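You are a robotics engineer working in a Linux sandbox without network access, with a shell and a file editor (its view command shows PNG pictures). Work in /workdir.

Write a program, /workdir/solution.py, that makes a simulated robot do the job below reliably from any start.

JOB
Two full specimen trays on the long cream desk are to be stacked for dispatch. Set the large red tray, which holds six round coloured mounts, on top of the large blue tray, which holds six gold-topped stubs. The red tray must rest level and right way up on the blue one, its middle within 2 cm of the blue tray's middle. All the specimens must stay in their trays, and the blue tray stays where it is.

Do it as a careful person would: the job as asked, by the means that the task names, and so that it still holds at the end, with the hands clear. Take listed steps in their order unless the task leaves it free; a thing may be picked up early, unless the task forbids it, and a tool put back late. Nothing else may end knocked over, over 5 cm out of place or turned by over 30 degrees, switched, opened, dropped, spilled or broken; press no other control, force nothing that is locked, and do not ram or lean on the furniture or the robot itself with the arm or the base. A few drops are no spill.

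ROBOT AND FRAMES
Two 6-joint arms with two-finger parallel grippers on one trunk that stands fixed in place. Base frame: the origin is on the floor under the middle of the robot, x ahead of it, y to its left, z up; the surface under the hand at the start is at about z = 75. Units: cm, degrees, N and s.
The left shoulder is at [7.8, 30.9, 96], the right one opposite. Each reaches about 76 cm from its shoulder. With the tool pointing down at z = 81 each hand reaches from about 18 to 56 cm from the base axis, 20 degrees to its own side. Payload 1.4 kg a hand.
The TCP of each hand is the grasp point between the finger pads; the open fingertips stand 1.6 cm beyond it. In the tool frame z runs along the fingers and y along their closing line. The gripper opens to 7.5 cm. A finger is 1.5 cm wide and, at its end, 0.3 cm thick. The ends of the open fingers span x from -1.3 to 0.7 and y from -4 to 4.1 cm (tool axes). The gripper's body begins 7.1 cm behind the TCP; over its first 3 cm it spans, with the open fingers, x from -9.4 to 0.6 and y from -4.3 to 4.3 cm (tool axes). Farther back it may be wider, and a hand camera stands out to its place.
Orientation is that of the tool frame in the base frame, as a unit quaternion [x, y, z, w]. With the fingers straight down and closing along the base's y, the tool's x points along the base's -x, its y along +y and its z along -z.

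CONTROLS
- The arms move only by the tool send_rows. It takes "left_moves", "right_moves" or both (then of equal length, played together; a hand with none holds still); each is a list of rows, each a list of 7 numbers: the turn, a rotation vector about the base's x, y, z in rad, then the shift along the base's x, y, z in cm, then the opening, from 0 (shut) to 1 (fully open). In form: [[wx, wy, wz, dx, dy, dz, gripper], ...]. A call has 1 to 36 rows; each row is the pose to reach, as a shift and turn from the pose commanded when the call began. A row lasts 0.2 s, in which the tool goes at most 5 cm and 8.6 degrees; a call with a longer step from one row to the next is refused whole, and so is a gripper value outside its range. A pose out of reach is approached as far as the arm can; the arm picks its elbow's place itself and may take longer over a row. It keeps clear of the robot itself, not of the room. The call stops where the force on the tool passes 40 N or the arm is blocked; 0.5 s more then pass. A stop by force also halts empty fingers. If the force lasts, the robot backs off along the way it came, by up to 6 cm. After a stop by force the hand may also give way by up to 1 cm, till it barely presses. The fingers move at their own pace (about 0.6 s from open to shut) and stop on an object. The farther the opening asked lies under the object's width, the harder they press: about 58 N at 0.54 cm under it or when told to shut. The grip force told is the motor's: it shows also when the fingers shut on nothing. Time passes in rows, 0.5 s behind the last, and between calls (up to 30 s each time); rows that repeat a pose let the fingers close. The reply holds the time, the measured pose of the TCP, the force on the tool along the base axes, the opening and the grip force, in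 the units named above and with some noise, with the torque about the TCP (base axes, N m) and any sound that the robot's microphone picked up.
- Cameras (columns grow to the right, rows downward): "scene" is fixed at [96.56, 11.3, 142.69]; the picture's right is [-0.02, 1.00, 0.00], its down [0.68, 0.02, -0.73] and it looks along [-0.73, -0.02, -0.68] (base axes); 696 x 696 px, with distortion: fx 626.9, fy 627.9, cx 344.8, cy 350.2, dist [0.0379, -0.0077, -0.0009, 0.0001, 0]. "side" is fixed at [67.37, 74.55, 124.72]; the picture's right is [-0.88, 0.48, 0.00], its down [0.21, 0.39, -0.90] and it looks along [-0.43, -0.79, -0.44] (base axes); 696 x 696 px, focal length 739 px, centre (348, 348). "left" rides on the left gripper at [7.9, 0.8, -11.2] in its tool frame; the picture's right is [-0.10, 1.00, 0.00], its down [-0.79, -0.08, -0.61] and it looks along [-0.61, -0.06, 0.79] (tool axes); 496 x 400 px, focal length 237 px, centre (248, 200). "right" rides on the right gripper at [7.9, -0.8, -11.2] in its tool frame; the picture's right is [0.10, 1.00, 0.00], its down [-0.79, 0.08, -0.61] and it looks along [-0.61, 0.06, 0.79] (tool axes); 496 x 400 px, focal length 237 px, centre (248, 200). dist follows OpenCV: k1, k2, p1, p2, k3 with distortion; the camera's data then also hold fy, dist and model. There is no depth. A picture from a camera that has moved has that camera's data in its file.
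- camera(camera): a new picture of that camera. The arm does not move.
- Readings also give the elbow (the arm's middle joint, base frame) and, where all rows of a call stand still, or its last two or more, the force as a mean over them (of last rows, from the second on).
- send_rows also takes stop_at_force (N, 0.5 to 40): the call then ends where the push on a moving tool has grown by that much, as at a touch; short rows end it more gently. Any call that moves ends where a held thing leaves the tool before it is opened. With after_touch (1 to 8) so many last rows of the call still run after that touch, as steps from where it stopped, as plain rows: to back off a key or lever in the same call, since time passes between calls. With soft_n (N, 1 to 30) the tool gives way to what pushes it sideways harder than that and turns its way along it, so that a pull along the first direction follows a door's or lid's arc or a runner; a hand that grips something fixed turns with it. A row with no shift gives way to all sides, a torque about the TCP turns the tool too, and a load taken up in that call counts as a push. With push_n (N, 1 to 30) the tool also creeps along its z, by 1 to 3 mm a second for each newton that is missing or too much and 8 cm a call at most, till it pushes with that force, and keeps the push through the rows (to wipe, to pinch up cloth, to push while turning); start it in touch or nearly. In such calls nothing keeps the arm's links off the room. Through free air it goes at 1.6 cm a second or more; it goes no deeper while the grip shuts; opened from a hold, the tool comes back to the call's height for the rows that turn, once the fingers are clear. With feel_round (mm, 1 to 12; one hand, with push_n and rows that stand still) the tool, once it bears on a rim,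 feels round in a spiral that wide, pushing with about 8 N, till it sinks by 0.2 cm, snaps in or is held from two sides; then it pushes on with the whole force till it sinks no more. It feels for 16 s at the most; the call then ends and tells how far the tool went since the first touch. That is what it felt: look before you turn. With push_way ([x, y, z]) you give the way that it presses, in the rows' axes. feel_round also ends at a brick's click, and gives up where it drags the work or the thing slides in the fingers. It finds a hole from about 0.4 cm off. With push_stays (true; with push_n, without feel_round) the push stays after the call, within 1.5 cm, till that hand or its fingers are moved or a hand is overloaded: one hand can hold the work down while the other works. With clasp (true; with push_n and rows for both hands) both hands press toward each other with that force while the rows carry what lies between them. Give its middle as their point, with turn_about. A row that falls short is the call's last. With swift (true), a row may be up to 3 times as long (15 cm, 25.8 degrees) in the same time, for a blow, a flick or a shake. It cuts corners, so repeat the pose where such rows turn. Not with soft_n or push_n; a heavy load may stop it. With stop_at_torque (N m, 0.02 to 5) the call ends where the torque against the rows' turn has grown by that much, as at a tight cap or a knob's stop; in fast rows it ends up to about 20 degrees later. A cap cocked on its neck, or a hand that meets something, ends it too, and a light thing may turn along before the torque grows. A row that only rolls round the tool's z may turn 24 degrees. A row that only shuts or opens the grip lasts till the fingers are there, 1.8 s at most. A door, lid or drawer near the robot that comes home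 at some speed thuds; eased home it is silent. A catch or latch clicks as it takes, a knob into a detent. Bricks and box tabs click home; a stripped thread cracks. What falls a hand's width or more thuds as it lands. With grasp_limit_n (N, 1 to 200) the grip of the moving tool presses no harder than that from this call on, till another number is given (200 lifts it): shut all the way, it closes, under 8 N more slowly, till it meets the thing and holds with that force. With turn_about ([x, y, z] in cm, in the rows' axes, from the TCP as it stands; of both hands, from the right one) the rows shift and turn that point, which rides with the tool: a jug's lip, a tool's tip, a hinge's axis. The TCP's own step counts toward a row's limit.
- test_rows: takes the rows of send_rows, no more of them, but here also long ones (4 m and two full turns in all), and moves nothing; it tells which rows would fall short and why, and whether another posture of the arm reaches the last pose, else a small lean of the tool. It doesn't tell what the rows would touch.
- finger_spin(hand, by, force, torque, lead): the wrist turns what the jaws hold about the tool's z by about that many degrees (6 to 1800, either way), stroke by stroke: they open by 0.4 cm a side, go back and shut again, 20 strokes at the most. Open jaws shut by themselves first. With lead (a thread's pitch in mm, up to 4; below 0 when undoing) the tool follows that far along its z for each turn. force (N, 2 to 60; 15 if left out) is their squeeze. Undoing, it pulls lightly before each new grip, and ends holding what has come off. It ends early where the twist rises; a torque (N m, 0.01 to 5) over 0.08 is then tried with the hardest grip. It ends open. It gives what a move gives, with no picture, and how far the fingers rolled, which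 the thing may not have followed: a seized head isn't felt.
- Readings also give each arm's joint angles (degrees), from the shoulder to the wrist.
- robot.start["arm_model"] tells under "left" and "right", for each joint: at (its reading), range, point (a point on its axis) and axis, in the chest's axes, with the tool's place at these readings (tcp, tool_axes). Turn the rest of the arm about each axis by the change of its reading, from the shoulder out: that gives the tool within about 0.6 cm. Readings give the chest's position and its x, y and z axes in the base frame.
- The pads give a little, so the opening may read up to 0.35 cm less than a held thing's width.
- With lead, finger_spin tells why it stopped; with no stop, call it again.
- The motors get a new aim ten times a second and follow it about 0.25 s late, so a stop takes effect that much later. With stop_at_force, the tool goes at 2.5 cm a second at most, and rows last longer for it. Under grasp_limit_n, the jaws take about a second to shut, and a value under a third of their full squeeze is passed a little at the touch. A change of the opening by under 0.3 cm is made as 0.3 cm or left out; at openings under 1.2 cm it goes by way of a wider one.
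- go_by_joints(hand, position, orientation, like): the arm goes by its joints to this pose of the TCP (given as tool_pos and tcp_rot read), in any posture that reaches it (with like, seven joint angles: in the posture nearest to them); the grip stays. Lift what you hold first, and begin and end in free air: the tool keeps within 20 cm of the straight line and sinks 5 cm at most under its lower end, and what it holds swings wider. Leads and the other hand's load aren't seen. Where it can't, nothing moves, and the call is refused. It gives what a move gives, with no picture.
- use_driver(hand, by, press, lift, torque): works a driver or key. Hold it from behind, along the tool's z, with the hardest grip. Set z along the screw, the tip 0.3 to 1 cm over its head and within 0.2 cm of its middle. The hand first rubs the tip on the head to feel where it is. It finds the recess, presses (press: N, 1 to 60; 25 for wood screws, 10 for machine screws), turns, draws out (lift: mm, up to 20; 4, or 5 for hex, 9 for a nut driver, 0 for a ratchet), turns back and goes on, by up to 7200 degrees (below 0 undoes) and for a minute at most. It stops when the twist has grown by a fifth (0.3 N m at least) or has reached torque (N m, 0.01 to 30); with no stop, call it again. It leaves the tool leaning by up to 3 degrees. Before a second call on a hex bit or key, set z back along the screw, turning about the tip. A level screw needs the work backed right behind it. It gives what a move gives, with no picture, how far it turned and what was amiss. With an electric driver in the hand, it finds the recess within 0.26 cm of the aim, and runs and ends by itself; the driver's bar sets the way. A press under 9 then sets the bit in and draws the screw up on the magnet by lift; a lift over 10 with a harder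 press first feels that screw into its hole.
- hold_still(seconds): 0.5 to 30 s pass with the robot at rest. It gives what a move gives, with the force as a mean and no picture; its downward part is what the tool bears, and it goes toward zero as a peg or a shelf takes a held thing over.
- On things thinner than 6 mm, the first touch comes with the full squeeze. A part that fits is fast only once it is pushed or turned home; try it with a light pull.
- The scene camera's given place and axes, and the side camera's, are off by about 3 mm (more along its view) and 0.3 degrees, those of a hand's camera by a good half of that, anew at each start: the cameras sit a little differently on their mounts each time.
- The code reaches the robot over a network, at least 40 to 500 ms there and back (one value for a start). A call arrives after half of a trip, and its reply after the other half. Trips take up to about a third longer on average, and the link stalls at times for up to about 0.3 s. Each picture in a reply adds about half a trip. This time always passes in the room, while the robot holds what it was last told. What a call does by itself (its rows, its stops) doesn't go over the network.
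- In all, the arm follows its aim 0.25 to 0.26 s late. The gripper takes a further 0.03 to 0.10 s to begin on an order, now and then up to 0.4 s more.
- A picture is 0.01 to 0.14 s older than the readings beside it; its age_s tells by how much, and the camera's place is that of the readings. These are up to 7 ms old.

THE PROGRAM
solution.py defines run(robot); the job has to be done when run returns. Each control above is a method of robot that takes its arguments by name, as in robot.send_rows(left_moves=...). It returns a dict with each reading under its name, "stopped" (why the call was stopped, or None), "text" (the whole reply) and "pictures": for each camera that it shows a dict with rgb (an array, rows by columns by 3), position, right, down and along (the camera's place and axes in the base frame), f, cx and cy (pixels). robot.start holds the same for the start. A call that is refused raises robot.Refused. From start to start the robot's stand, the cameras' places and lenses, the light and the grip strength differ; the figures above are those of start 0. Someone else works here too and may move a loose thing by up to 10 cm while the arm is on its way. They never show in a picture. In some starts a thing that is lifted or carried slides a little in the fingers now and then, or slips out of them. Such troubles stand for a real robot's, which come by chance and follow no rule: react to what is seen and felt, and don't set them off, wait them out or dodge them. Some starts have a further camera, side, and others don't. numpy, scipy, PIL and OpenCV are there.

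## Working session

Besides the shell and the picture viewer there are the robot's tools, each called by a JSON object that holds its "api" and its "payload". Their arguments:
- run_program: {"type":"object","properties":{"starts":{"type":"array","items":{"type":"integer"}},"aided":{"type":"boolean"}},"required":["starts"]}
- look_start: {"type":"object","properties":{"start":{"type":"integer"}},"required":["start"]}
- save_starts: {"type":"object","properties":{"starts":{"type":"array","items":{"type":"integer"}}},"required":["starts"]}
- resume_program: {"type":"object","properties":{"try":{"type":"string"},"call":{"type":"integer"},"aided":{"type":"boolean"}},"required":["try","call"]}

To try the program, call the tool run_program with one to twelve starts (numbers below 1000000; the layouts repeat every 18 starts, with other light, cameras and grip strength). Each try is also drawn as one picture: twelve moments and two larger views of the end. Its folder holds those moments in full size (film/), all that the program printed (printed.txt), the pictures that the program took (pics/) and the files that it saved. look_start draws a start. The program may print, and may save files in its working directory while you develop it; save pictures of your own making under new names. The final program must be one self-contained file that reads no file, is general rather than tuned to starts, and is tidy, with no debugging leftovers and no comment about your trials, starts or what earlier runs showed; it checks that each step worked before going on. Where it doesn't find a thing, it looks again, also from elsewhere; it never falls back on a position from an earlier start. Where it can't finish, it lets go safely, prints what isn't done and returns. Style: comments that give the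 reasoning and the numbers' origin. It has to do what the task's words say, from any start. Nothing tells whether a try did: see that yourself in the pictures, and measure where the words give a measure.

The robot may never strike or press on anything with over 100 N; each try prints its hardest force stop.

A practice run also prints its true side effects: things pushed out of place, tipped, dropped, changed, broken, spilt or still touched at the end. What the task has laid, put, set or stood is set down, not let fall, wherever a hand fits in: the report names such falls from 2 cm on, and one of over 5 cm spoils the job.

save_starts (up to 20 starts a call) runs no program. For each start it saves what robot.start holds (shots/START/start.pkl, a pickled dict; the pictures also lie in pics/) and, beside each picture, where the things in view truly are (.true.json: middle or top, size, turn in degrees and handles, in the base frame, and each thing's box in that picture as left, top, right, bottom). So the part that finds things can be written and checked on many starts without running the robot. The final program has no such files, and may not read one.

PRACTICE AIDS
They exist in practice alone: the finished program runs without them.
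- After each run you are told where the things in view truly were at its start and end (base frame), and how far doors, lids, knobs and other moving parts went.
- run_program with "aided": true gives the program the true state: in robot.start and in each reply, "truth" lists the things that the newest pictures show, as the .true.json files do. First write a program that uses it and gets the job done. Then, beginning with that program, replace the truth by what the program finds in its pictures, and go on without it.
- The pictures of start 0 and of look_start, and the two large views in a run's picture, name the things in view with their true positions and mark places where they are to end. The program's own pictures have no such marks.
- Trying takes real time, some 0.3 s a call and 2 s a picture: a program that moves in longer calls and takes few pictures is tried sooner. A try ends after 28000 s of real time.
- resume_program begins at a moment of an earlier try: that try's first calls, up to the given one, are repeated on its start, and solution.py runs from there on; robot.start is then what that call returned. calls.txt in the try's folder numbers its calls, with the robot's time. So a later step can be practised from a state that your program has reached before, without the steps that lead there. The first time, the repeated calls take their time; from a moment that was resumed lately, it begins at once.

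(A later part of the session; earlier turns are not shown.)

{"api": "run_program", "payload": {"starts": [2001,3117,4242,5555,6878,7919,12345,23456,34567,45678,56789,67890]}}

```text
start 2001: the program ran to its end; ended at 56 s after 90 calls; force stops 0; side effects: none; picture: runs/013_start2001/film.png
truly, at the start (base frame, cm): spare tray middle [58.0, 5.7, 76.1], turned -135.0 degrees; spare tray middle [34.6, -17.7, 76.1], turned -135.0 degrees; silicon specimen stub middle [36.4, -19.4, 76.0], turned -135.0 degrees; silicon specimen stub middle [40.0, -15.9, 76.0], turned -135.0 degrees; silicon specimen stub middle [32.9, -23.0, 76.0], turned -135.0 degrees; pollen specimen stub middle [32.9, -15.9, 75.9], turned -135.0 degrees; pollen specimen stub middle [36.4, -12.4, 75.9], turned -135.0 degrees; pollen specimen stub middle [29.3, -19.4, 75.9], turned -135.0 degrees; magnetised worn gear middle [47.4, -33.2, 75.7], turned -115.0 degrees; three-well stub holder middle [55.2, -26.9, 75.8], turned -135.0 degrees; magnetised broken bolt middle [42.1, -37.1, 76.4], turned -135.0 degrees; impact test piece middle [53.0, -38.9, 75.5], turned -120.0 degrees; polished steel mount middle [47.4, -43.1, 75.9], turned -135.0 degrees; polished brass mount middle [56.2, 0.4, 76.3], turned -135.0 degrees; polished steel mount middle [52.7, 3.9, 76.3], turned -135.0 degrees; paint brush middle [38.8, -47.5, 75.4], turned -131.0 degrees
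truly, at the end (base frame, cm): spare tray middle [34.6, -17.7, 78.3], turned -135.0 degrees; spare tray middle [34.6, -17.7, 76.1], turned -135.0 degrees; polished brass mount middle [32.8, -23.0, 78.5], turned -135.0 degrees; magnetised broken bolt middle [42.1, -37.1, 76.4], turned -135.0 degrees; polished steel mount middle [29.2, -19.5, 78.5], turned -135.0 degrees; polished steel mount middle [36.3, -19.4, 78.5], turned -135.0 degrees; paint brush middle [38.8, -47.5, 75.4], turned -131.0 degrees; polished brass mount middle [32.7, -15.9, 78.5], turned -135.0 degrees; magnetised worn gear middle [47.4, -33.2, 75.7], turned -115.0 degrees; polished copper mount middle [39.8, -15.9, 78.5], turned -135.0 degrees; polished steel mount middle [47.4, -43.1, 75.9], turned -135.0 degrees; lab beaker middle [26.2, -55.9, 79.7], turned -135.0 degrees; polished steel mount middle [36.3, -12.3, 78.5], turned -135.0 degrees; impact test piece middle [53.0, -38.9, 75.5], turned -120.0 degrees; ethanol bottle cap middle [36.1, -64.3, 87.2], turned -135.0 degrees; three-well stub holder middle [55.2, -26.9, 75.8], turned -135.0 degrees
Done: the red tray rests on the blue one, 0.09 cm off its middle and level to 0.3 degrees.

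start 3117: the program ran to its end; ended at 90 s after 90 calls; force stops 0; side effects: none; picture: runs/013_start3117/film.png
truly, at the start (base frame, cm): spare tray middle [58.0, 5.7, 76.1], turned -135.0 degrees; spare tray middle [34.6, -17.7, 76.1], turned -135.0 degrees; silicon specimen stub middle [32.9, -23.0, 76.0], turned -135.0 degrees; silicon specimen stub middle [36.4, -19.4, 76.0], turned -135.0 degrees; pollen specimen stub middle [29.3, -19.4, 75.9], turned -135.0 degrees; pollen specimen stub middle [32.9, -15.9, 75.9], turned -135.0 degrees; silicon specimen stub middle [40.0, -15.9, 76.0], turned -135.0 degrees; pollen specimen stub middle [36.4, -12.4, 75.9], turned -135.0 degrees; magnetised broken bolt middle [42.1, -37.1, 76.4], turned -135.0 degrees; magnetised worn gear middle [47.4, -33.2, 75.7], turned -115.0 degrees; three-well stub holder middle [55.2, -26.9, 75.8], turned -135.0 degrees; polished steel mount middle [47.4, -43.1, 75.9], turned -135.0 degrees; impact test piece middle [53.0, -38.9, 75.5], turned -120.0 degrees; paint brush middle [38.8, -47.5, 75.4], turned -131.0 degrees; polished brass mount middle [56.2, 0.4, 76.3], turned -135.0 degrees; polished steel mount middle [52.7, 3.9, 76.3], turned -135.0 degrees
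truly, at the end (base frame, cm): spare tray middle [34.5, -17.7, 78.3], turned -135.0 degrees; spare tray middle [34.6, -17.7, 76.1], turned -135.0 degrees; polished brass mount middle [32.6, -22.8, 78.5], turned -135.0 degrees; magnetised broken bolt middle [42.1, -37.1, 76.4], turned -135.0 degrees; polished steel mount middle [29.1, -19.3, 78.5], turned -135.0 degrees; polished steel mount middle [36.1, -19.3, 78.5], turned -135.0 degrees; paint brush middle [38.8, -47.5, 75.4], turned -131.0 degrees; polished brass mount middle [32.6, -15.8, 78.5], turned -134.0 degrees; magnetised worn gear middle [47.4, -33.2, 75.7], turned -115.0 degrees; polished copper mount middle [39.6, -15.7, 78.5], turned -135.0 degrees; polished steel mount middle [47.4, -43.1, 75.9], turned -135.0 degrees; lab beaker middle [26.2, -55.9, 79.7], turned -135.0 degrees; polished steel mount middle [36.1, -12.2, 78.5], turned -134.0 degrees; ethanol bottle cap middle [36.1, -64.3, 87.2], turned -135.0 degrees; three-well stub holder middle [55.2, -26.9, 75.8], turned -135.0 degrees; pen middle [6.7, -42.8, 75.5], turned -55.0 degrees
Done: the red tray rests on the blue one, 0.10 cm off its middle and level to 0.3 degrees.

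start 4242: the program ran to its end; ended at 75 s after 99 calls; force stops 0; side effects: none; picture: runs/013_start4242/film.png
truly, at the start (base frame, cm): spare tray middle [58.0, 12.7, 76.1], turned -135.0 degrees; spare tray middle [34.6, -10.6, 76.1], turned -135.0 degrees; pollen specimen stub middle [32.9, -8.8, 75.9], turned -135.0 degrees; pollen specimen stub middle [29.3, -12.4, 75.9], turned -135.0 degrees; silicon specimen stub middle [36.4, -12.4, 76.0], turned -135.0 degrees; silicon specimen stub middle [32.9, -15.9, 76.0], turned -135.0 degrees; polished steel mount middle [52.7, 11.0, 76.3], turned -135.0 degrees; pollen specimen stub middle [36.4, -5.3, 75.9], turned -135.0 degrees; silicon specimen stub middle [40.0, -8.8, 76.0], turned -135.0 degrees; polished brass mount middle [56.2, 14.5, 76.3], turned -135.0 degrees; polished steel mount middle [59.8, 18.0, 76.3], turned -135.0 degrees; polished brass mount middle [56.2, 7.4, 76.3], turned -135.0 degrees; polished steel mount middle [59.8, 11.0, 76.3], turned -135.0 degrees; polished copper mount middle [63.3, 14.5, 76.3], turned -135.0 degrees; magnetised broken bolt middle [42.1, -30.1, 76.4], turned -135.0 degrees; magnetised worn gear middle [47.4, -26.2, 75.7], turned -115.0 degrees
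truly, at the end (base frame, cm): spare tray middle [34.6, -10.7, 78.3], turned -135.0 degrees; spare tray middle [34.6, -10.6, 76.1], turned -135.0 degrees; polished brass mount middle [32.7, -15.9, 78.5], turned -135.0 degrees; magnetised broken bolt middle [42.1, -30.1, 76.4], turned -135.0 degrees; polished steel mount middle [29.2, -12.4, 78.5], turned -134.0 degrees; polished steel mount middle [36.2, -12.4, 78.5], turned -135.0 degrees; paint brush middle [38.8, -40.4, 75.4], turned -131.0 degrees; magnetised worn gear middle [47.4, -26.2, 75.7], turned -115.0 degrees; polished brass mount middle [32.7, -8.8, 78.5], turned -136.0 degrees; lab beaker middle [26.2, -48.8, 79.7], turned -135.0 degrees; polished steel mount middle [47.4, -36.1, 75.9], turned -135.0 degrees; polished copper mount middle [39.8, -8.8, 78.5], turned -135.0 degrees; silicon specimen stub middle [40.0, -8.8, 76.0], turned -135.0 degrees; polished steel mount middle [36.2, -5.3, 78.5], turned -135.0 degrees; ethanol bottle cap middle [36.1, -57.3, 87.2], turned -135.0 degrees; impact test piece middle [53.0, -31.8, 75.5], turned -120.0 degrees
Done: the red tray rests on the blue one, 0.06 cm off its middle and level to 0.3 degrees.

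start 5555: the program ran to its end; ended at 105 s after 99 calls; force stops 0; side effects: none; picture: runs/013_start5555/film.png
truly, at the start (base frame, cm): spare tray middle [54.4, 16.3, 76.1], turned -135.0 degrees; spare tray middle [31.1, -7.1, 76.1], turned -135.0 degrees; silicon specimen stub middle [32.9, -8.8, 76.0], turned -135.0 degrees; pollen specimen stub middle [29.3, -5.3, 75.9], turned -135.0 degrees; silicon specimen stub middle [36.4, -5.3, 76.0], turned -135.0 degrees; silicon specimen stub middle [29.3, -12.4, 76.0], turned -135.0 degrees; pollen specimen stub middle [32.9, -1.8, 75.9], turned -135.0 degrees; pollen specimen stub middle [25.8, -8.8, 75.9], turned -135.0 degrees; magnetised worn gear middle [43.8, -22.6, 75.7], turned -115.0 degrees; magnetised broken bolt middle [38.5, -26.5, 76.4], turned -135.0 degrees; three-well stub holder middle [51.6, -16.3, 75.8], turned -135.0 degrees; impact test piece middle [49.5, -28.3, 75.5], turned -120.0 degrees; polished steel mount middle [43.8, -32.5, 75.9], turned -135.0 degrees; polished brass mount middle [52.7, 11.0, 76.3], turned -135.0 degrees; polished steel mount middle [49.1, 14.5, 76.3], turned -135.0 degrees; paint brush middle [35.2, -36.9, 75.4], turned -131.0 degrees
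truly, at the end (base frame, cm): spare tray middle [31.3, -7.1, 78.3], turned -135.0 degrees; spare tray middle [31.1, -7.1, 76.1], turned -135.0 degrees; polished brass mount middle [29.4, -12.3, 78.5], turned -134.0 degrees; magnetised broken bolt middle [38.5, -26.5, 76.4], turned -135.0 degrees; polished steel mount middle [25.9, -8.8, 78.5], turned -135.0 degrees; polished steel mount middle [32.9, -8.7, 78.5], turned -134.0 degrees; paint brush middle [35.2, -36.9, 75.4], turned -131.0 degrees; polished brass mount middle [29.4, -5.2, 78.5], turned -135.0 degrees; magnetised worn gear middle [43.8, -22.6, 75.7], turned -115.0 degrees; lab beaker middle [22.6, -45.3, 79.7], turned -135.0 degrees; polished steel mount middle [43.8, -32.5, 75.9], turned -135.0 degrees; polished copper mount middle [36.5, -5.2, 78.5], turned -134.0 degrees; polished steel mount middle [32.9, -1.6, 78.5], turned -134.0 degrees; impact test piece middle [49.5, -28.3, 75.5], turned -120.0 degrees; ethanol bottle cap middle [32.5, -53.7, 87.2], turned -135.0 degrees; three-well stub holder middle [51.6, -16.3, 75.8], turned -135.0 degrees
Done: the red tray rests on the blue one, 0.13 cm off its middle and level to 0.1 degrees.

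start 6878: the program ran to its end; ended at 104 s after 105 calls; force stops 0; side effects: none; picture: runs/013_start6878/film.png
truly, at the start (base frame, cm): spare tray middle [54.4, 16.3, 76.1], turned -135.0 degrees; spare tray middle [31.1, -7.1, 76.1], turned -135.0 degrees; silicon specimen stub middle [32.9, -8.8, 76.0], turned -135.0 degrees; silicon specimen stub middle [29.3, -12.4, 76.0], turned -135.0 degrees; silicon specimen stub middle [36.4, -5.3, 76.0], turned -135.0 degrees; pollen specimen stub middle [29.3, -5.3, 75.9], turned -135.0 degrees; magnetised worn gear middle [43.8, -22.6, 75.7], turned -115.0 degrees; pollen specimen stub middle [25.8, -8.8, 75.9], turned -135.0 degrees; magnetised broken bolt middle [38.5, -26.5, 76.4], turned -135.0 degrees; pollen specimen stub middle [32.9, -1.8, 75.9], turned -135.0 degrees; three-well stub holder middle [51.6, -16.3, 75.8], turned -135.0 degrees; polished steel mount middle [43.8, -32.5, 75.9], turned -135.0 degrees; impact test piece middle [49.5, -28.3, 75.5], turned -120.0 degrees; paint brush middle [35.2, -36.9, 75.4], turned -131.0 degrees; single stub holder middle [60.5, -23.0, 75.8], turned -135.0 degrees; finished tray middle [63.6, -5.7, 75.6], turned -138.0 degrees
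truly, at the end (base frame, cm): spare tray middle [31.1, -7.2, 78.3], turned -135.0 degrees; spare tray middle [31.1, -7.1, 76.1], turned -135.0 degrees; polished brass mount middle [29.4, -12.5, 78.5], turned -135.0 degrees; magnetised broken bolt middle [38.5, -26.5, 76.4], turned -135.0 degrees; polished steel mount middle [25.9, -9.0, 78.5], turned -135.0 degrees; polished steel mount middle [33.0, -9.0, 78.5], turned -135.0 degrees; paint brush middle [35.2, -36.9, 75.4], turned -131.0 degrees; polished brass mount middle [29.4, -5.5, 78.5], turned -135.0 degrees; magnetised worn gear middle [43.8, -22.6, 75.7], turned -115.0 degrees; lab beaker middle [22.6, -45.3, 79.7], turned -135.0 degrees; polished steel mount middle [43.8, -32.5, 75.9], turned -135.0 degrees; polished copper mount middle [36.5, -5.5, 78.5], turned -135.0 degrees; polished steel mount middle [33.0, -1.9, 78.5], turned -135.0 degrees; impact test piece middle [49.5, -28.3, 75.5], turned -120.0 degrees; ethanol bottle cap middle [32.5, -53.7, 87.2], turned -135.0 degrees; three-well stub holder middle [51.6, -16.3, 75.8], turned -135.0 degrees
Done: the red tray rests on the blue one, 0.10 cm off its middle and level to 0.3 degrees.

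start 7919: the program ran to its end; ended at 96 s after 100 calls; force stops 0; side effects: none; picture: runs/013_start7919/film.png
truly, at the start (base frame, cm): spare tray middle [54.4, 16.3, 76.1], turned -135.0 degrees; spare tray middle [31.1, -7.1, 76.1], turned -135.0 degrees; silicon specimen stub middle [32.9, -8.8, 76.0], turned -135.0 degrees; silicon specimen stub middle [29.3, -12.4, 76.0], turned -135.0 degrees; pollen specimen stub middle [29.3, -5.3, 75.9], turned -135.0 degrees; pollen specimen stub middle [25.8, -8.8, 75.9], turned -135.0 degrees; silicon specimen stub middle [36.4, -5.3, 76.0], turned -135.0 degrees; pollen specimen stub middle [32.9, -1.8, 75.9], turned -135.0 degrees; magnetised broken bolt middle [38.5, -26.5, 76.4], turned -135.0 degrees; magnetised worn gear middle [43.8, -22.6, 75.7], turned -115.0 degrees; three-well stub holder middle [51.6, -16.3, 75.8], turned -135.0 degrees; polished steel mount middle [43.8, -32.5, 75.9], turned -135.0 degrees; impact test piece middle [49.5, -28.3, 75.5], turned -120.0 degrees; paint brush middle [35.2, -36.9, 75.4], turned -131.0 degrees; polished brass mount middle [52.7, 11.0, 76.3], turned -135.0 degrees; polished steel mount middle [49.1, 14.5, 76.3], turned -135.0 degrees
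truly, at the end (base frame, cm): spare tray middle [31.1, -7.2, 78.3], turned -135.0 degrees; spare tray middle [31.1, -7.1, 76.1], turned -135.0 degrees; polished brass mount middle [29.4, -12.5, 78.5], turned -135.0 degrees; magnetised broken bolt middle [38.5, -26.5, 76.4], turned -135.0 degrees; polished steel mount middle [25.8, -9.0, 78.5], turned -135.0 degrees; polished steel mount middle [32.9, -8.9, 78.5], turned -134.0 degrees; paint brush middle [35.2, -36.9, 75.4], turned -131.0 degrees; polished brass mount middle [29.3, -5.4, 78.5], turned -135.0 degrees; magnetised worn gear middle [43.8, -22.6, 75.7], turned -115.0 degrees; polished steel mount middle [43.8, -32.5, 75.9], turned -135.0 degrees; lab beaker middle [22.6, -45.3, 79.7], turned -135.0 degrees; polished copper mount middle [36.4, -5.4, 78.5], turned -135.0 degrees; polished steel mount middle [32.9, -1.9, 78.5], turned -135.0 degrees; impact test piece middle [49.5, -28.3, 75.5], turned -120.0 degrees; ethanol bottle cap middle [32.5, -53.7, 87.2], turned -135.0 degrees; three-well stub holder middle [51.6, -16.3, 75.8], turned -135.0 degrees
Done: the red tray rests on the blue one, 0.13 cm off its middle and level to 0.3 degrees.

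start 12345: the program ran to its end; ended at 137 s after 133 calls; force stops 0; side effects: none; picture: runs/013_start12345/film.png
truly, at the start (base frame, cm): spare tray middle [54.4, 16.3, 76.1], turned -135.0 degrees; spare tray middle [31.1, -7.1, 76.1], turned -135.0 degrees; silicon specimen stub middle [32.9, -8.8, 76.0], turned -135.0 degrees; silicon specimen stub middle [29.3, -12.4, 76.0], turned -135.0 degrees; pollen specimen stub middle [29.3, -5.3, 75.9], turned -135.0 degrees; silicon specimen stub middle [36.4, -5.3, 76.0], turned -135.0 degrees; pollen specimen stub middle [25.8, -8.8, 75.9], turned -135.0 degrees; pollen specimen stub middle [32.9, -1.8, 75.9], turned -135.0 degrees; magnetised worn gear middle [43.8, -22.6, 75.7], turned -115.0 degrees; magnetised broken bolt middle [38.5, -26.5, 76.4], turned -135.0 degrees; three-well stub holder middle [51.6, -16.3, 75.8], turned -135.0 degrees; impact test piece middle [49.5, -28.3, 75.5], turned -120.0 degrees; polished steel mount middle [43.8, -32.5, 75.9], turned -135.0 degrees; paint brush middle [35.2, -36.9, 75.4], turned -131.0 degrees; polished brass mount middle [52.7, 11.0, 76.3], turned -135.0 degrees; polished steel mount middle [49.1, 14.5, 76.3], turned -135.0 degrees
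truly, at the end (base frame, cm): spare tray middle [30.9, -7.2, 78.3], turned -135.0 degrees; spare tray middle [31.1, -7.1, 76.1], turned -135.0 degrees; polished brass mount middle [29.7, -13.0, 78.5], turned -134.0 degrees; magnetised broken bolt middle [38.5, -26.5, 76.4], turned -135.0 degrees; polished steel mount middle [25.9, -9.4, 78.5], turned -133.0 degrees; polished steel mount middle [33.3, -9.6, 78.5], turned -135.0 degrees; paint brush middle [35.2, -36.9, 75.4], turned -131.0 degrees; polished brass mount middle [29.4, -5.7, 78.5], turned -133.0 degrees; magnetised worn gear middle [43.8, -22.6, 75.7], turned -115.0 degrees; lab beaker middle [22.6, -45.3, 79.7], turned -135.0 degrees; polished steel mount middle [43.8, -32.5, 75.9], turned -135.0 degrees; polished copper mount middle [36.6, -6.0, 78.5], turned -131.0 degrees; polished steel mount middle [32.9, -2.0, 78.5], turned -130.0 degrees; impact test piece middle [49.5, -28.3, 75.5], turned -120.0 degrees; ethanol bottle cap middle [32.5, -53.7, 87.2], turned -135.0 degrees; three-well stub holder middle [51.6, -16.3, 75.8], turned -135.0 degrees
Beginning again, as the red tray has slipped out of the fingers.
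Done: the red tray rests on the blue one, 0.20 cm off its middle and level to 0.3 degrees.

start 23456: the program ran to its end; ended at 99 s after 89 calls; force stops 0; side effects: none; picture: runs/013_start23456/film.png
truly, at the start (base frame, cm): spare tray middle [54.4, 16.3, 76.1], turned -135.0 degrees; spare tray middle [31.1, -7.1, 76.1], turned -135.0 degrees; polished steel mount middle [49.1, 14.5, 76.3], turned -135.0 degrees; polished brass mount middle [52.7, 18.0, 76.3], turned -135.0 degrees; pollen specimen stub middle [25.8, -8.8, 75.9], turned -135.0 degrees; polished brass mount middle [52.7, 11.0, 76.3], turned -135.0 degrees; pollen specimen stub middle [29.3, -5.3, 75.9], turned -135.0 degrees; pollen specimen stub middle [32.9, -1.8, 75.9], turned -135.0 degrees; silicon specimen stub middle [29.3, -12.4, 76.0], turned -135.0 degrees; silicon specimen stub middle [32.9, -8.8, 76.0], turned -135.0 degrees; polished steel mount middle [56.2, 14.5, 76.3], turned -135.0 degrees; polished steel mount middle [56.2, 21.6, 76.3], turned -135.0 degrees; silicon specimen stub middle [36.4, -5.3, 76.0], turned -135.0 degrees; polished copper mount middle [59.7, 18.0, 76.3], turned -135.0 degrees; magnetised broken bolt middle [38.5, -26.5, 76.4], turned -135.0 degrees; magnetised worn gear middle [43.8, -22.6, 75.7], turned -115.0 degrees
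truly, at the end (base frame, cm): spare tray middle [31.1, -7.1, 78.3], turned -135.0 degrees; spare tray middle [31.1, -7.1, 76.1], turned -135.0 degrees; polished brass mount middle [29.4, -12.3, 78.5], turned -135.0 degrees; magnetised broken bolt middle [38.5, -26.5, 76.4], turned -135.0 degrees; polished steel mount middle [25.8, -8.8, 78.5], turned -134.0 degrees; polished steel mount middle [32.9, -8.8, 78.5], turned -135.0 degrees; paint brush middle [35.3, -36.9, 75.4], turned -131.0 degrees; polished brass mount middle [29.3, -5.3, 78.5], turned -135.0 degrees; magnetised worn gear middle [43.8, -22.6, 75.7], turned -115.0 degrees; lab beaker middle [22.6, -45.3, 79.7], turned -135.0 degrees; polished steel mount middle [43.8, -32.5, 75.9], turned -135.0 degrees; polished copper mount middle [36.4, -5.2, 78.5], turned -135.0 degrees; polished steel mount middle [32.8, -1.7, 78.5], turned -135.0 degrees; ethanol bottle cap middle [32.5, -53.7, 87.2], turned -135.0 degrees; impact test piece middle [49.5, -28.3, 75.5], turned -120.0 degrees; three-well stub holder middle [51.6, -16.3, 75.8], turned -135.0 degrees
Done: the red tray rests on the blue one, 0.01 cm off its middle and level to 0.2 degrees.

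start 34567: the program ran to its end; ended at 58 s after 89 calls; force stops 0; side effects: none; picture: runs/013_start34567/film.png
truly, at the start (base frame, cm): spare tray middle [58.0, 12.7, 76.1], turned -135.0 degrees; spare tray middle [34.7, -10.6, 76.1], turned -135.0 degrees; silicon specimen stub middle [32.9, -15.9, 76.0], turned -135.0 degrees; pollen specimen stub middle [29.3, -12.4, 75.9], turned -135.0 degrees; silicon specimen stub middle [36.4, -12.4, 76.0], turned -135.0 degrees; pollen specimen stub middle [32.9, -8.8, 75.9], turned -135.0 degrees; silicon specimen stub middle [40.0, -8.8, 76.0], turned -135.0 degrees; pollen specimen stub middle [36.4, -5.3, 75.9], turned -135.0 degrees; magnetised broken bolt middle [42.1, -30.0, 76.4], turned -135.0 degrees; polished steel mount middle [52.7, 11.0, 76.3], turned -135.0 degrees; magnetised worn gear middle [47.4, -26.2, 75.7], turned -115.0 degrees; polished brass mount middle [56.2, 14.5, 76.3], turned -135.0 degrees; polished brass mount middle [56.2, 7.4, 76.3], turned -135.0 degrees; three-well stub holder middle [55.2, -19.8, 75.8], turned -135.0 degrees; paint brush middle [38.8, -40.4, 75.4], turned -131.0 degrees; polished steel mount middle [47.4, -36.1, 75.9], turned -135.0 degrees
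truly, at the end (base frame, cm): spare tray middle [34.4, -10.6, 78.3], turned -135.0 degrees; spare tray middle [34.7, -10.6, 76.1], turned -135.0 degrees; polished brass mount middle [32.7, -15.9, 78.5], turned -135.0 degrees; magnetised broken bolt middle [42.1, -30.0, 76.4], turned -135.0 degrees; polished steel mount middle [29.1, -12.4, 78.5], turned -135.0 degrees; polished steel mount middle [36.2, -12.4, 78.5], turned -135.0 degrees; paint brush middle [38.8, -40.4, 75.4], turned -131.0 degrees; magnetised worn gear middle [47.4, -26.2, 75.7], turned -115.0 degrees; polished brass mount middle [32.7, -8.8, 78.5], turned -135.0 degrees; polished steel mount middle [47.4, -36.1, 75.9], turned -135.0 degrees; lab beaker middle [26.2, -48.8, 79.7], turned -135.0 degrees; polished copper mount middle [39.7, -8.9, 78.5], turned -135.0 degrees; polished steel mount middle [36.2, -5.3, 78.5], turned -135.0 degrees; impact test piece middle [53.0, -31.8, 75.5], turned -120.0 degrees; ethanol bottle cap middle [36.1, -57.3, 87.2], turned -135.0 degrees; three-well stub holder middle [55.2, -19.8, 75.8], turned -135.0 degrees
Done: the red tray rests on the blue one, 0.20 cm off its middle and level to 0.1 degrees.

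start 45678: the program ran to its end; ended at 63 s after 105 calls; force stops 0; side effects: none; picture: runs/013_start45678/film.png
truly, at the start (base frame, cm): spare tray middle [58.0, 12.7, 76.1], turned -135.0 degrees; spare tray middle [34.6, -10.6, 76.1], turned -135.0 degrees; silicon specimen stub middle [36.4, -12.4, 76.0], turned -135.0 degrees; silicon specimen stub middle [32.9, -15.9, 76.0], turned -135.0 degrees; silicon specimen stub middle [40.0, -8.8, 76.0], turned -135.0 degrees; pollen specimen stub middle [32.9, -8.8, 75.9], turned -135.0 degrees; pollen specimen stub middle [29.3, -12.4, 75.9], turned -135.0 degrees; pollen specimen stub middle [36.4, -5.3, 75.9], turned -135.0 degrees; magnetised worn gear middle [47.4, -26.2, 75.7], turned -115.0 degrees; magnetised broken bolt middle [42.1, -30.1, 76.4], turned -135.0 degrees; three-well stub holder middle [55.2, -19.8, 75.8], turned -135.0 degrees; impact test piece middle [53.0, -31.8, 75.5], turned -120.0 degrees; polished steel mount middle [47.4, -36.1, 75.9], turned -135.0 degrees; paint brush middle [38.8, -40.4, 75.4], turned -131.0 degrees; polished brass mount middle [56.2, 7.4, 76.3], turned -135.0 degrees; polished steel mount middle [52.7, 11.0, 76.3], turned -135.0 degrees
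truly, at the end (base frame, cm): spare tray middle [34.6, -10.5, 78.3], turned -135.0 degrees; spare tray middle [34.6, -10.6, 76.1], turned -135.0 degrees; polished brass mount middle [32.8, -15.8, 78.5], turned -135.0 degrees; magnetised broken bolt middle [42.1, -30.1, 76.4], turned -135.0 degrees; polished steel mount middle [29.3, -12.2, 78.5], turned -135.0 degrees; polished steel mount middle [36.3, -12.2, 78.5], turned -135.0 degrees; paint brush middle [38.8, -40.4, 75.4], turned -131.0 degrees; polished brass mount middle [32.8, -8.7, 78.5], turned -135.0 degrees; magnetised worn gear middle [47.4, -26.2, 75.7], turned -115.0 degrees; lab beaker middle [26.2, -48.8, 79.7], turned -135.0 degrees; polished steel mount middle [47.4, -36.1, 75.9], turned -135.0 degrees; polished copper mount middle [39.9, -8.7, 78.5], turned -135.0 degrees; polished steel mount middle [36.3, -5.1, 78.5], turned -135.0 degrees; impact test piece middle [53.0, -31.8, 75.5], turned -120.0 degrees; ethanol bottle cap middle [36.1, -57.3, 87.2], turned -135.0 degrees; three-well stub holder middle [55.2, -19.8, 75.8], turned -135.0 degrees
Done: the red tray rests on the blue one, 0.13 cm off its middle and level to 0.5 degrees.

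start 56789: the program ran to its end; ended at 79 s after 99 calls; force stops 0; side effects: none; picture: runs/013_start56789/film.png
truly, at the start (base frame, cm): spare tray middle [54.4, 16.3, 76.1], turned -135.0 degrees; spare tray middle [31.1, -7.1, 76.1], turned -135.0 degrees; silicon specimen stub middle [29.3, -12.4, 76.0], turned -135.0 degrees; silicon specimen stub middle [32.9, -8.8, 76.0], turned -135.0 degrees; pollen specimen stub middle [25.8, -8.8, 75.9], turned -135.0 degrees; pollen specimen stub middle [29.3, -5.3, 75.9], turned -135.0 degrees; silicon specimen stub middle [36.4, -5.3, 76.0], turned -135.0 degrees; polished steel mount middle [49.1, 14.5, 76.3], turned -135.0 degrees; pollen specimen stub middle [32.9, -1.8, 75.9], turned -135.0 degrees; polished brass mount middle [52.7, 18.0, 76.3], turned -135.0 degrees; polished brass mount middle [52.7, 11.0, 76.3], turned -135.0 degrees; magnetised broken bolt middle [38.5, -26.5, 76.4], turned -135.0 degrees; magnetised worn gear middle [43.8, -22.6, 75.7], turned -115.0 degrees; polished steel mount middle [56.2, 21.6, 76.3], turned -135.0 degrees; polished steel mount middle [56.2, 14.5, 76.3], turned -135.0 degrees; three-well stub holder middle [51.6, -16.3, 75.8], turned -135.0 degrees
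truly, at the end (base frame, cm): spare tray middle [31.2, -7.2, 78.3], turned -135.0 degrees; spare tray middle [31.1, -7.1, 76.1], turned -135.0 degrees; polished brass mount middle [29.4, -12.4, 78.5], turned -135.0 degrees; magnetised broken bolt middle [38.5, -26.5, 76.4], turned -135.0 degrees; polished steel mount middle [25.8, -8.9, 78.5], turned -135.0 degrees; polished steel mount middle [32.9, -8.8, 78.5], turned -135.0 degrees; paint brush middle [35.3, -36.9, 75.4], turned -131.0 degrees; magnetised worn gear middle [43.8, -22.6, 75.7], turned -115.0 degrees; polished brass mount middle [29.3, -5.3, 78.5], turned -135.0 degrees; polished steel mount middle [43.8, -32.5, 75.9], turned -135.0 degrees; lab beaker middle [22.6, -45.3, 79.7], turned -135.0 degrees; polished copper mount middle [36.4, -5.2, 78.5], turned -135.0 degrees; polished steel mount middle [32.8, -1.7, 78.5], turned -133.0 degrees; impact test piece middle [49.5, -28.3, 75.5], turned -120.0 degrees; ethanol bottle cap middle [32.5, -53.7, 87.2], turned -135.0 degrees; three-well stub holder middle [51.6, -16.3, 75.8], turned -135.0 degrees
Done: the red tray rests on the blue one, 0.09 cm off its middle and level to 0.1 degrees.

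start 67890: the program ran to its end; ended at 58 s after 90 calls; force stops 0; side effects: none; picture: runs/013_start67890/film.png
truly, at the start (base frame, cm): spare tray middle [58.0, 12.7, 76.1], turned -135.0 degrees; spare tray middle [34.6, -10.6, 76.1], turned -135.0 degrees; silicon specimen stub middle [36.4, -12.4, 76.0], turned -135.0 degrees; silicon specimen stub middle [32.9, -15.9, 76.0], turned -135.0 degrees; silicon specimen stub middle [40.0, -8.8, 76.0], turned -135.0 degrees; pollen specimen stub middle [32.9, -8.8, 75.9], turned -135.0 degrees; pollen specimen stub middle [29.3, -12.4, 75.9], turned -135.0 degrees; pollen specimen stub middle [36.4, -5.3, 75.9], turned -135.0 degrees; magnetised worn gear middle [47.4, -26.2, 75.7], turned -115.0 degrees; magnetised broken bolt middle [42.1, -30.1, 76.4], turned -135.0 degrees; three-well stub holder middle [55.2, -19.8, 75.8], turned -135.0 degrees; impact test piece middle [53.0, -31.8, 75.5], turned -120.0 degrees; polished steel mount middle [47.4, -36.1, 75.9], turned -135.0 degrees; paint brush middle [38.8, -40.4, 75.4], turned -131.0 degrees; polished brass mount middle [56.2, 7.4, 76.3], turned -135.0 degrees; polished steel mount middle [52.7, 11.0, 76.3], turned -135.0 degrees
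truly, at the end (base frame, cm): spare tray middle [34.6, -10.6, 78.3], turned -135.0 degrees; spare tray middle [34.6, -10.6, 76.1], turned -135.0 degrees; polished brass mount middle [32.8, -15.9, 78.5], turned -135.0 degrees; magnetised broken bolt middle [42.1, -30.1, 76.4], turned -135.0 degrees; polished steel mount middle [29.3, -12.4, 78.5], turned -135.0 degrees; paint brush middle [38.8, -40.4, 75.4], turned -131.0 degrees; polished steel mount middle [36.3, -12.4, 78.5], turned -135.0 degrees; magnetised worn gear middle [47.4, -26.2, 75.7], turned -115.0 degrees; polished brass mount middle [32.8, -8.9, 78.5], turned -135.0 degrees; lab beaker middle [26.2, -48.8, 79.7], turned -135.0 degrees; polished steel mount middle [47.4, -36.1, 75.9], turned -135.0 degrees; polished copper mount middle [39.9, -8.9, 78.5], turned -135.0 degrees; polished steel mount middle [36.3, -5.3, 78.5], turned -135.0 degrees; ethanol bottle cap middle [36.1, -57.3, 87.2], turned -135.0 degrees; impact test piece middle [53.0, -31.8, 75.5], turned -120.0 degrees; three-well stub holder middle [55.2, -19.8, 75.8], turned -135.0 degrees
Done: the red tray rests on the blue one, 0.08 cm off its middle and level to 0.2 degrees.
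```

View /workdir/runs/013_start12345/film.png

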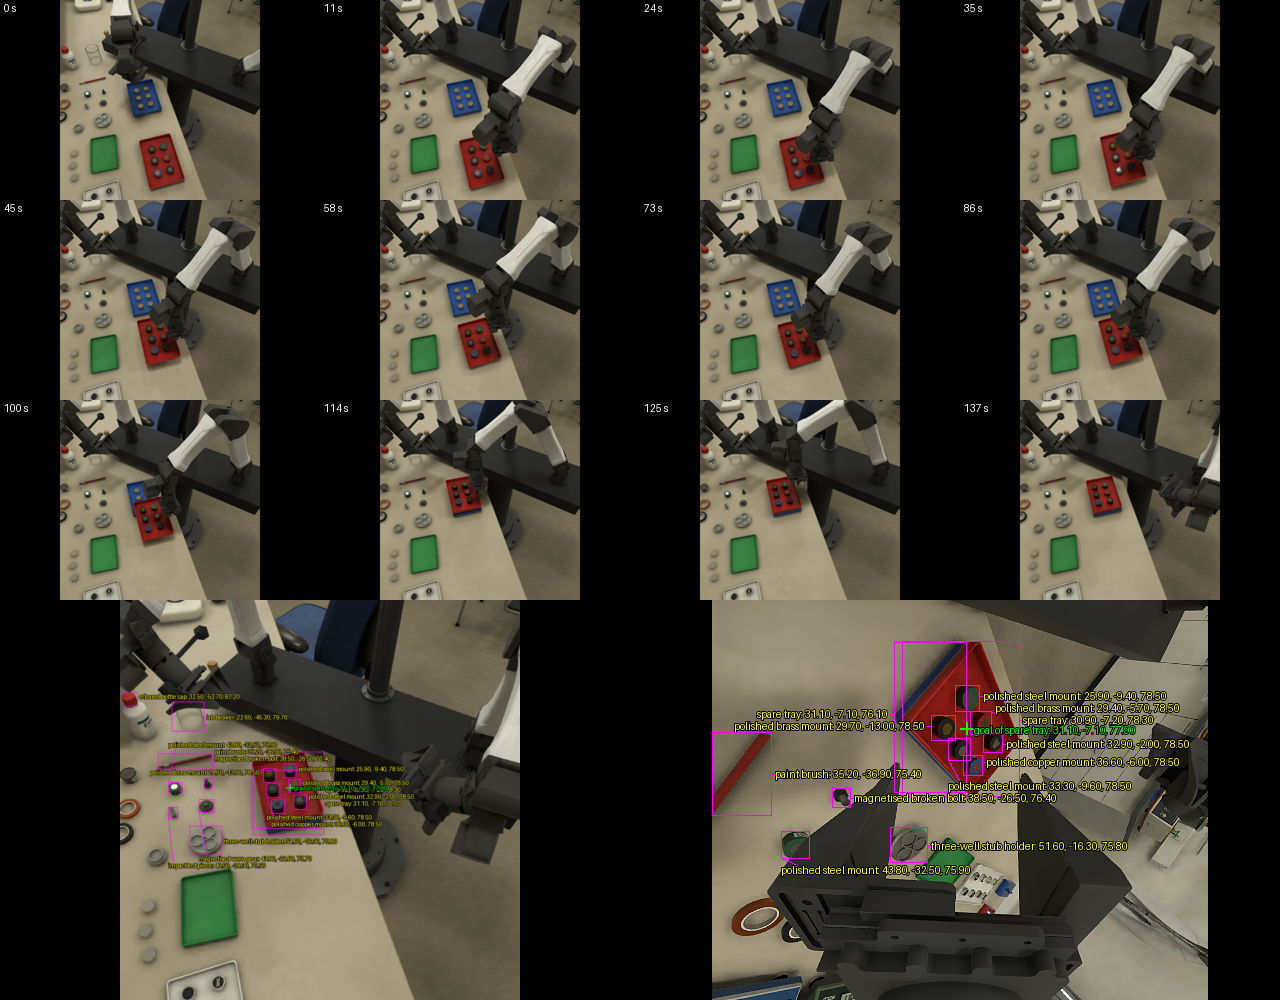

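```bash
cd /workdir && cmp solution.py core.py && cmp solution.py runs/013_start12345/solution.py && cmp solution.py runs/012_start100/solution.py && echo "solution.py is the tested file" && grep -c "^Done" runs/01[23]_*/printed.txt | grep -c ":1" && grep -v "^Done" runs/01[23]_*/printed.txt; grep -v camera runs/013_start12345/calls.txt | cut -c1-120; grep -n "^import\|^from" solution.py
```

```text
solution.py is the tested file
24
runs/012_start109/printed.txt:Beginning again, as the red tray has slipped out of the fingers.
runs/013_start12345/printed.txt:Beginning again, as the red tray has slipped out of the fingers.
5 5.3 s send_rows
6 7.8 s send_rows
7 10.3 s send_rows
12 14.7 s send_rows
17 19.3 s send_rows
22 23.3 s send_rows
27 27.3 s send_rows
32 31.5 s send_rows
33 34.8 s send_rows
38 38.8 s send_rows
43 44.1 s send_rows
48 48.0 s send_rows
49 49.9 s send_rows
50 52.1 s send_rows
55 57.2 s send_rows
60 62.5 s send_rows
65 67.7 s send_rows
70 72.7 s send_rows
75 77.7 s send_rows
80 83.1 s send_rows
81 86.0 s send_rows
86 89.9 s send_rows
91 94.3 s send_rows
96 99.3 s send_rows
101 104.5 s send_rows
106 109.7 s send_rows
111 113.7 s send_rows
116 117.8 s send_rows
121 121.9 s send_rows
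122 124.8 s send_rows
127 129.5 s send_rows
128 132.0 s send_rows
129 134.7 s send_rows
14:import itertools
16:import cv2
17:import numpy as np
18:from numpy.linalg import inv, norm
19:from scipy.spatial.transform import Rotation
```

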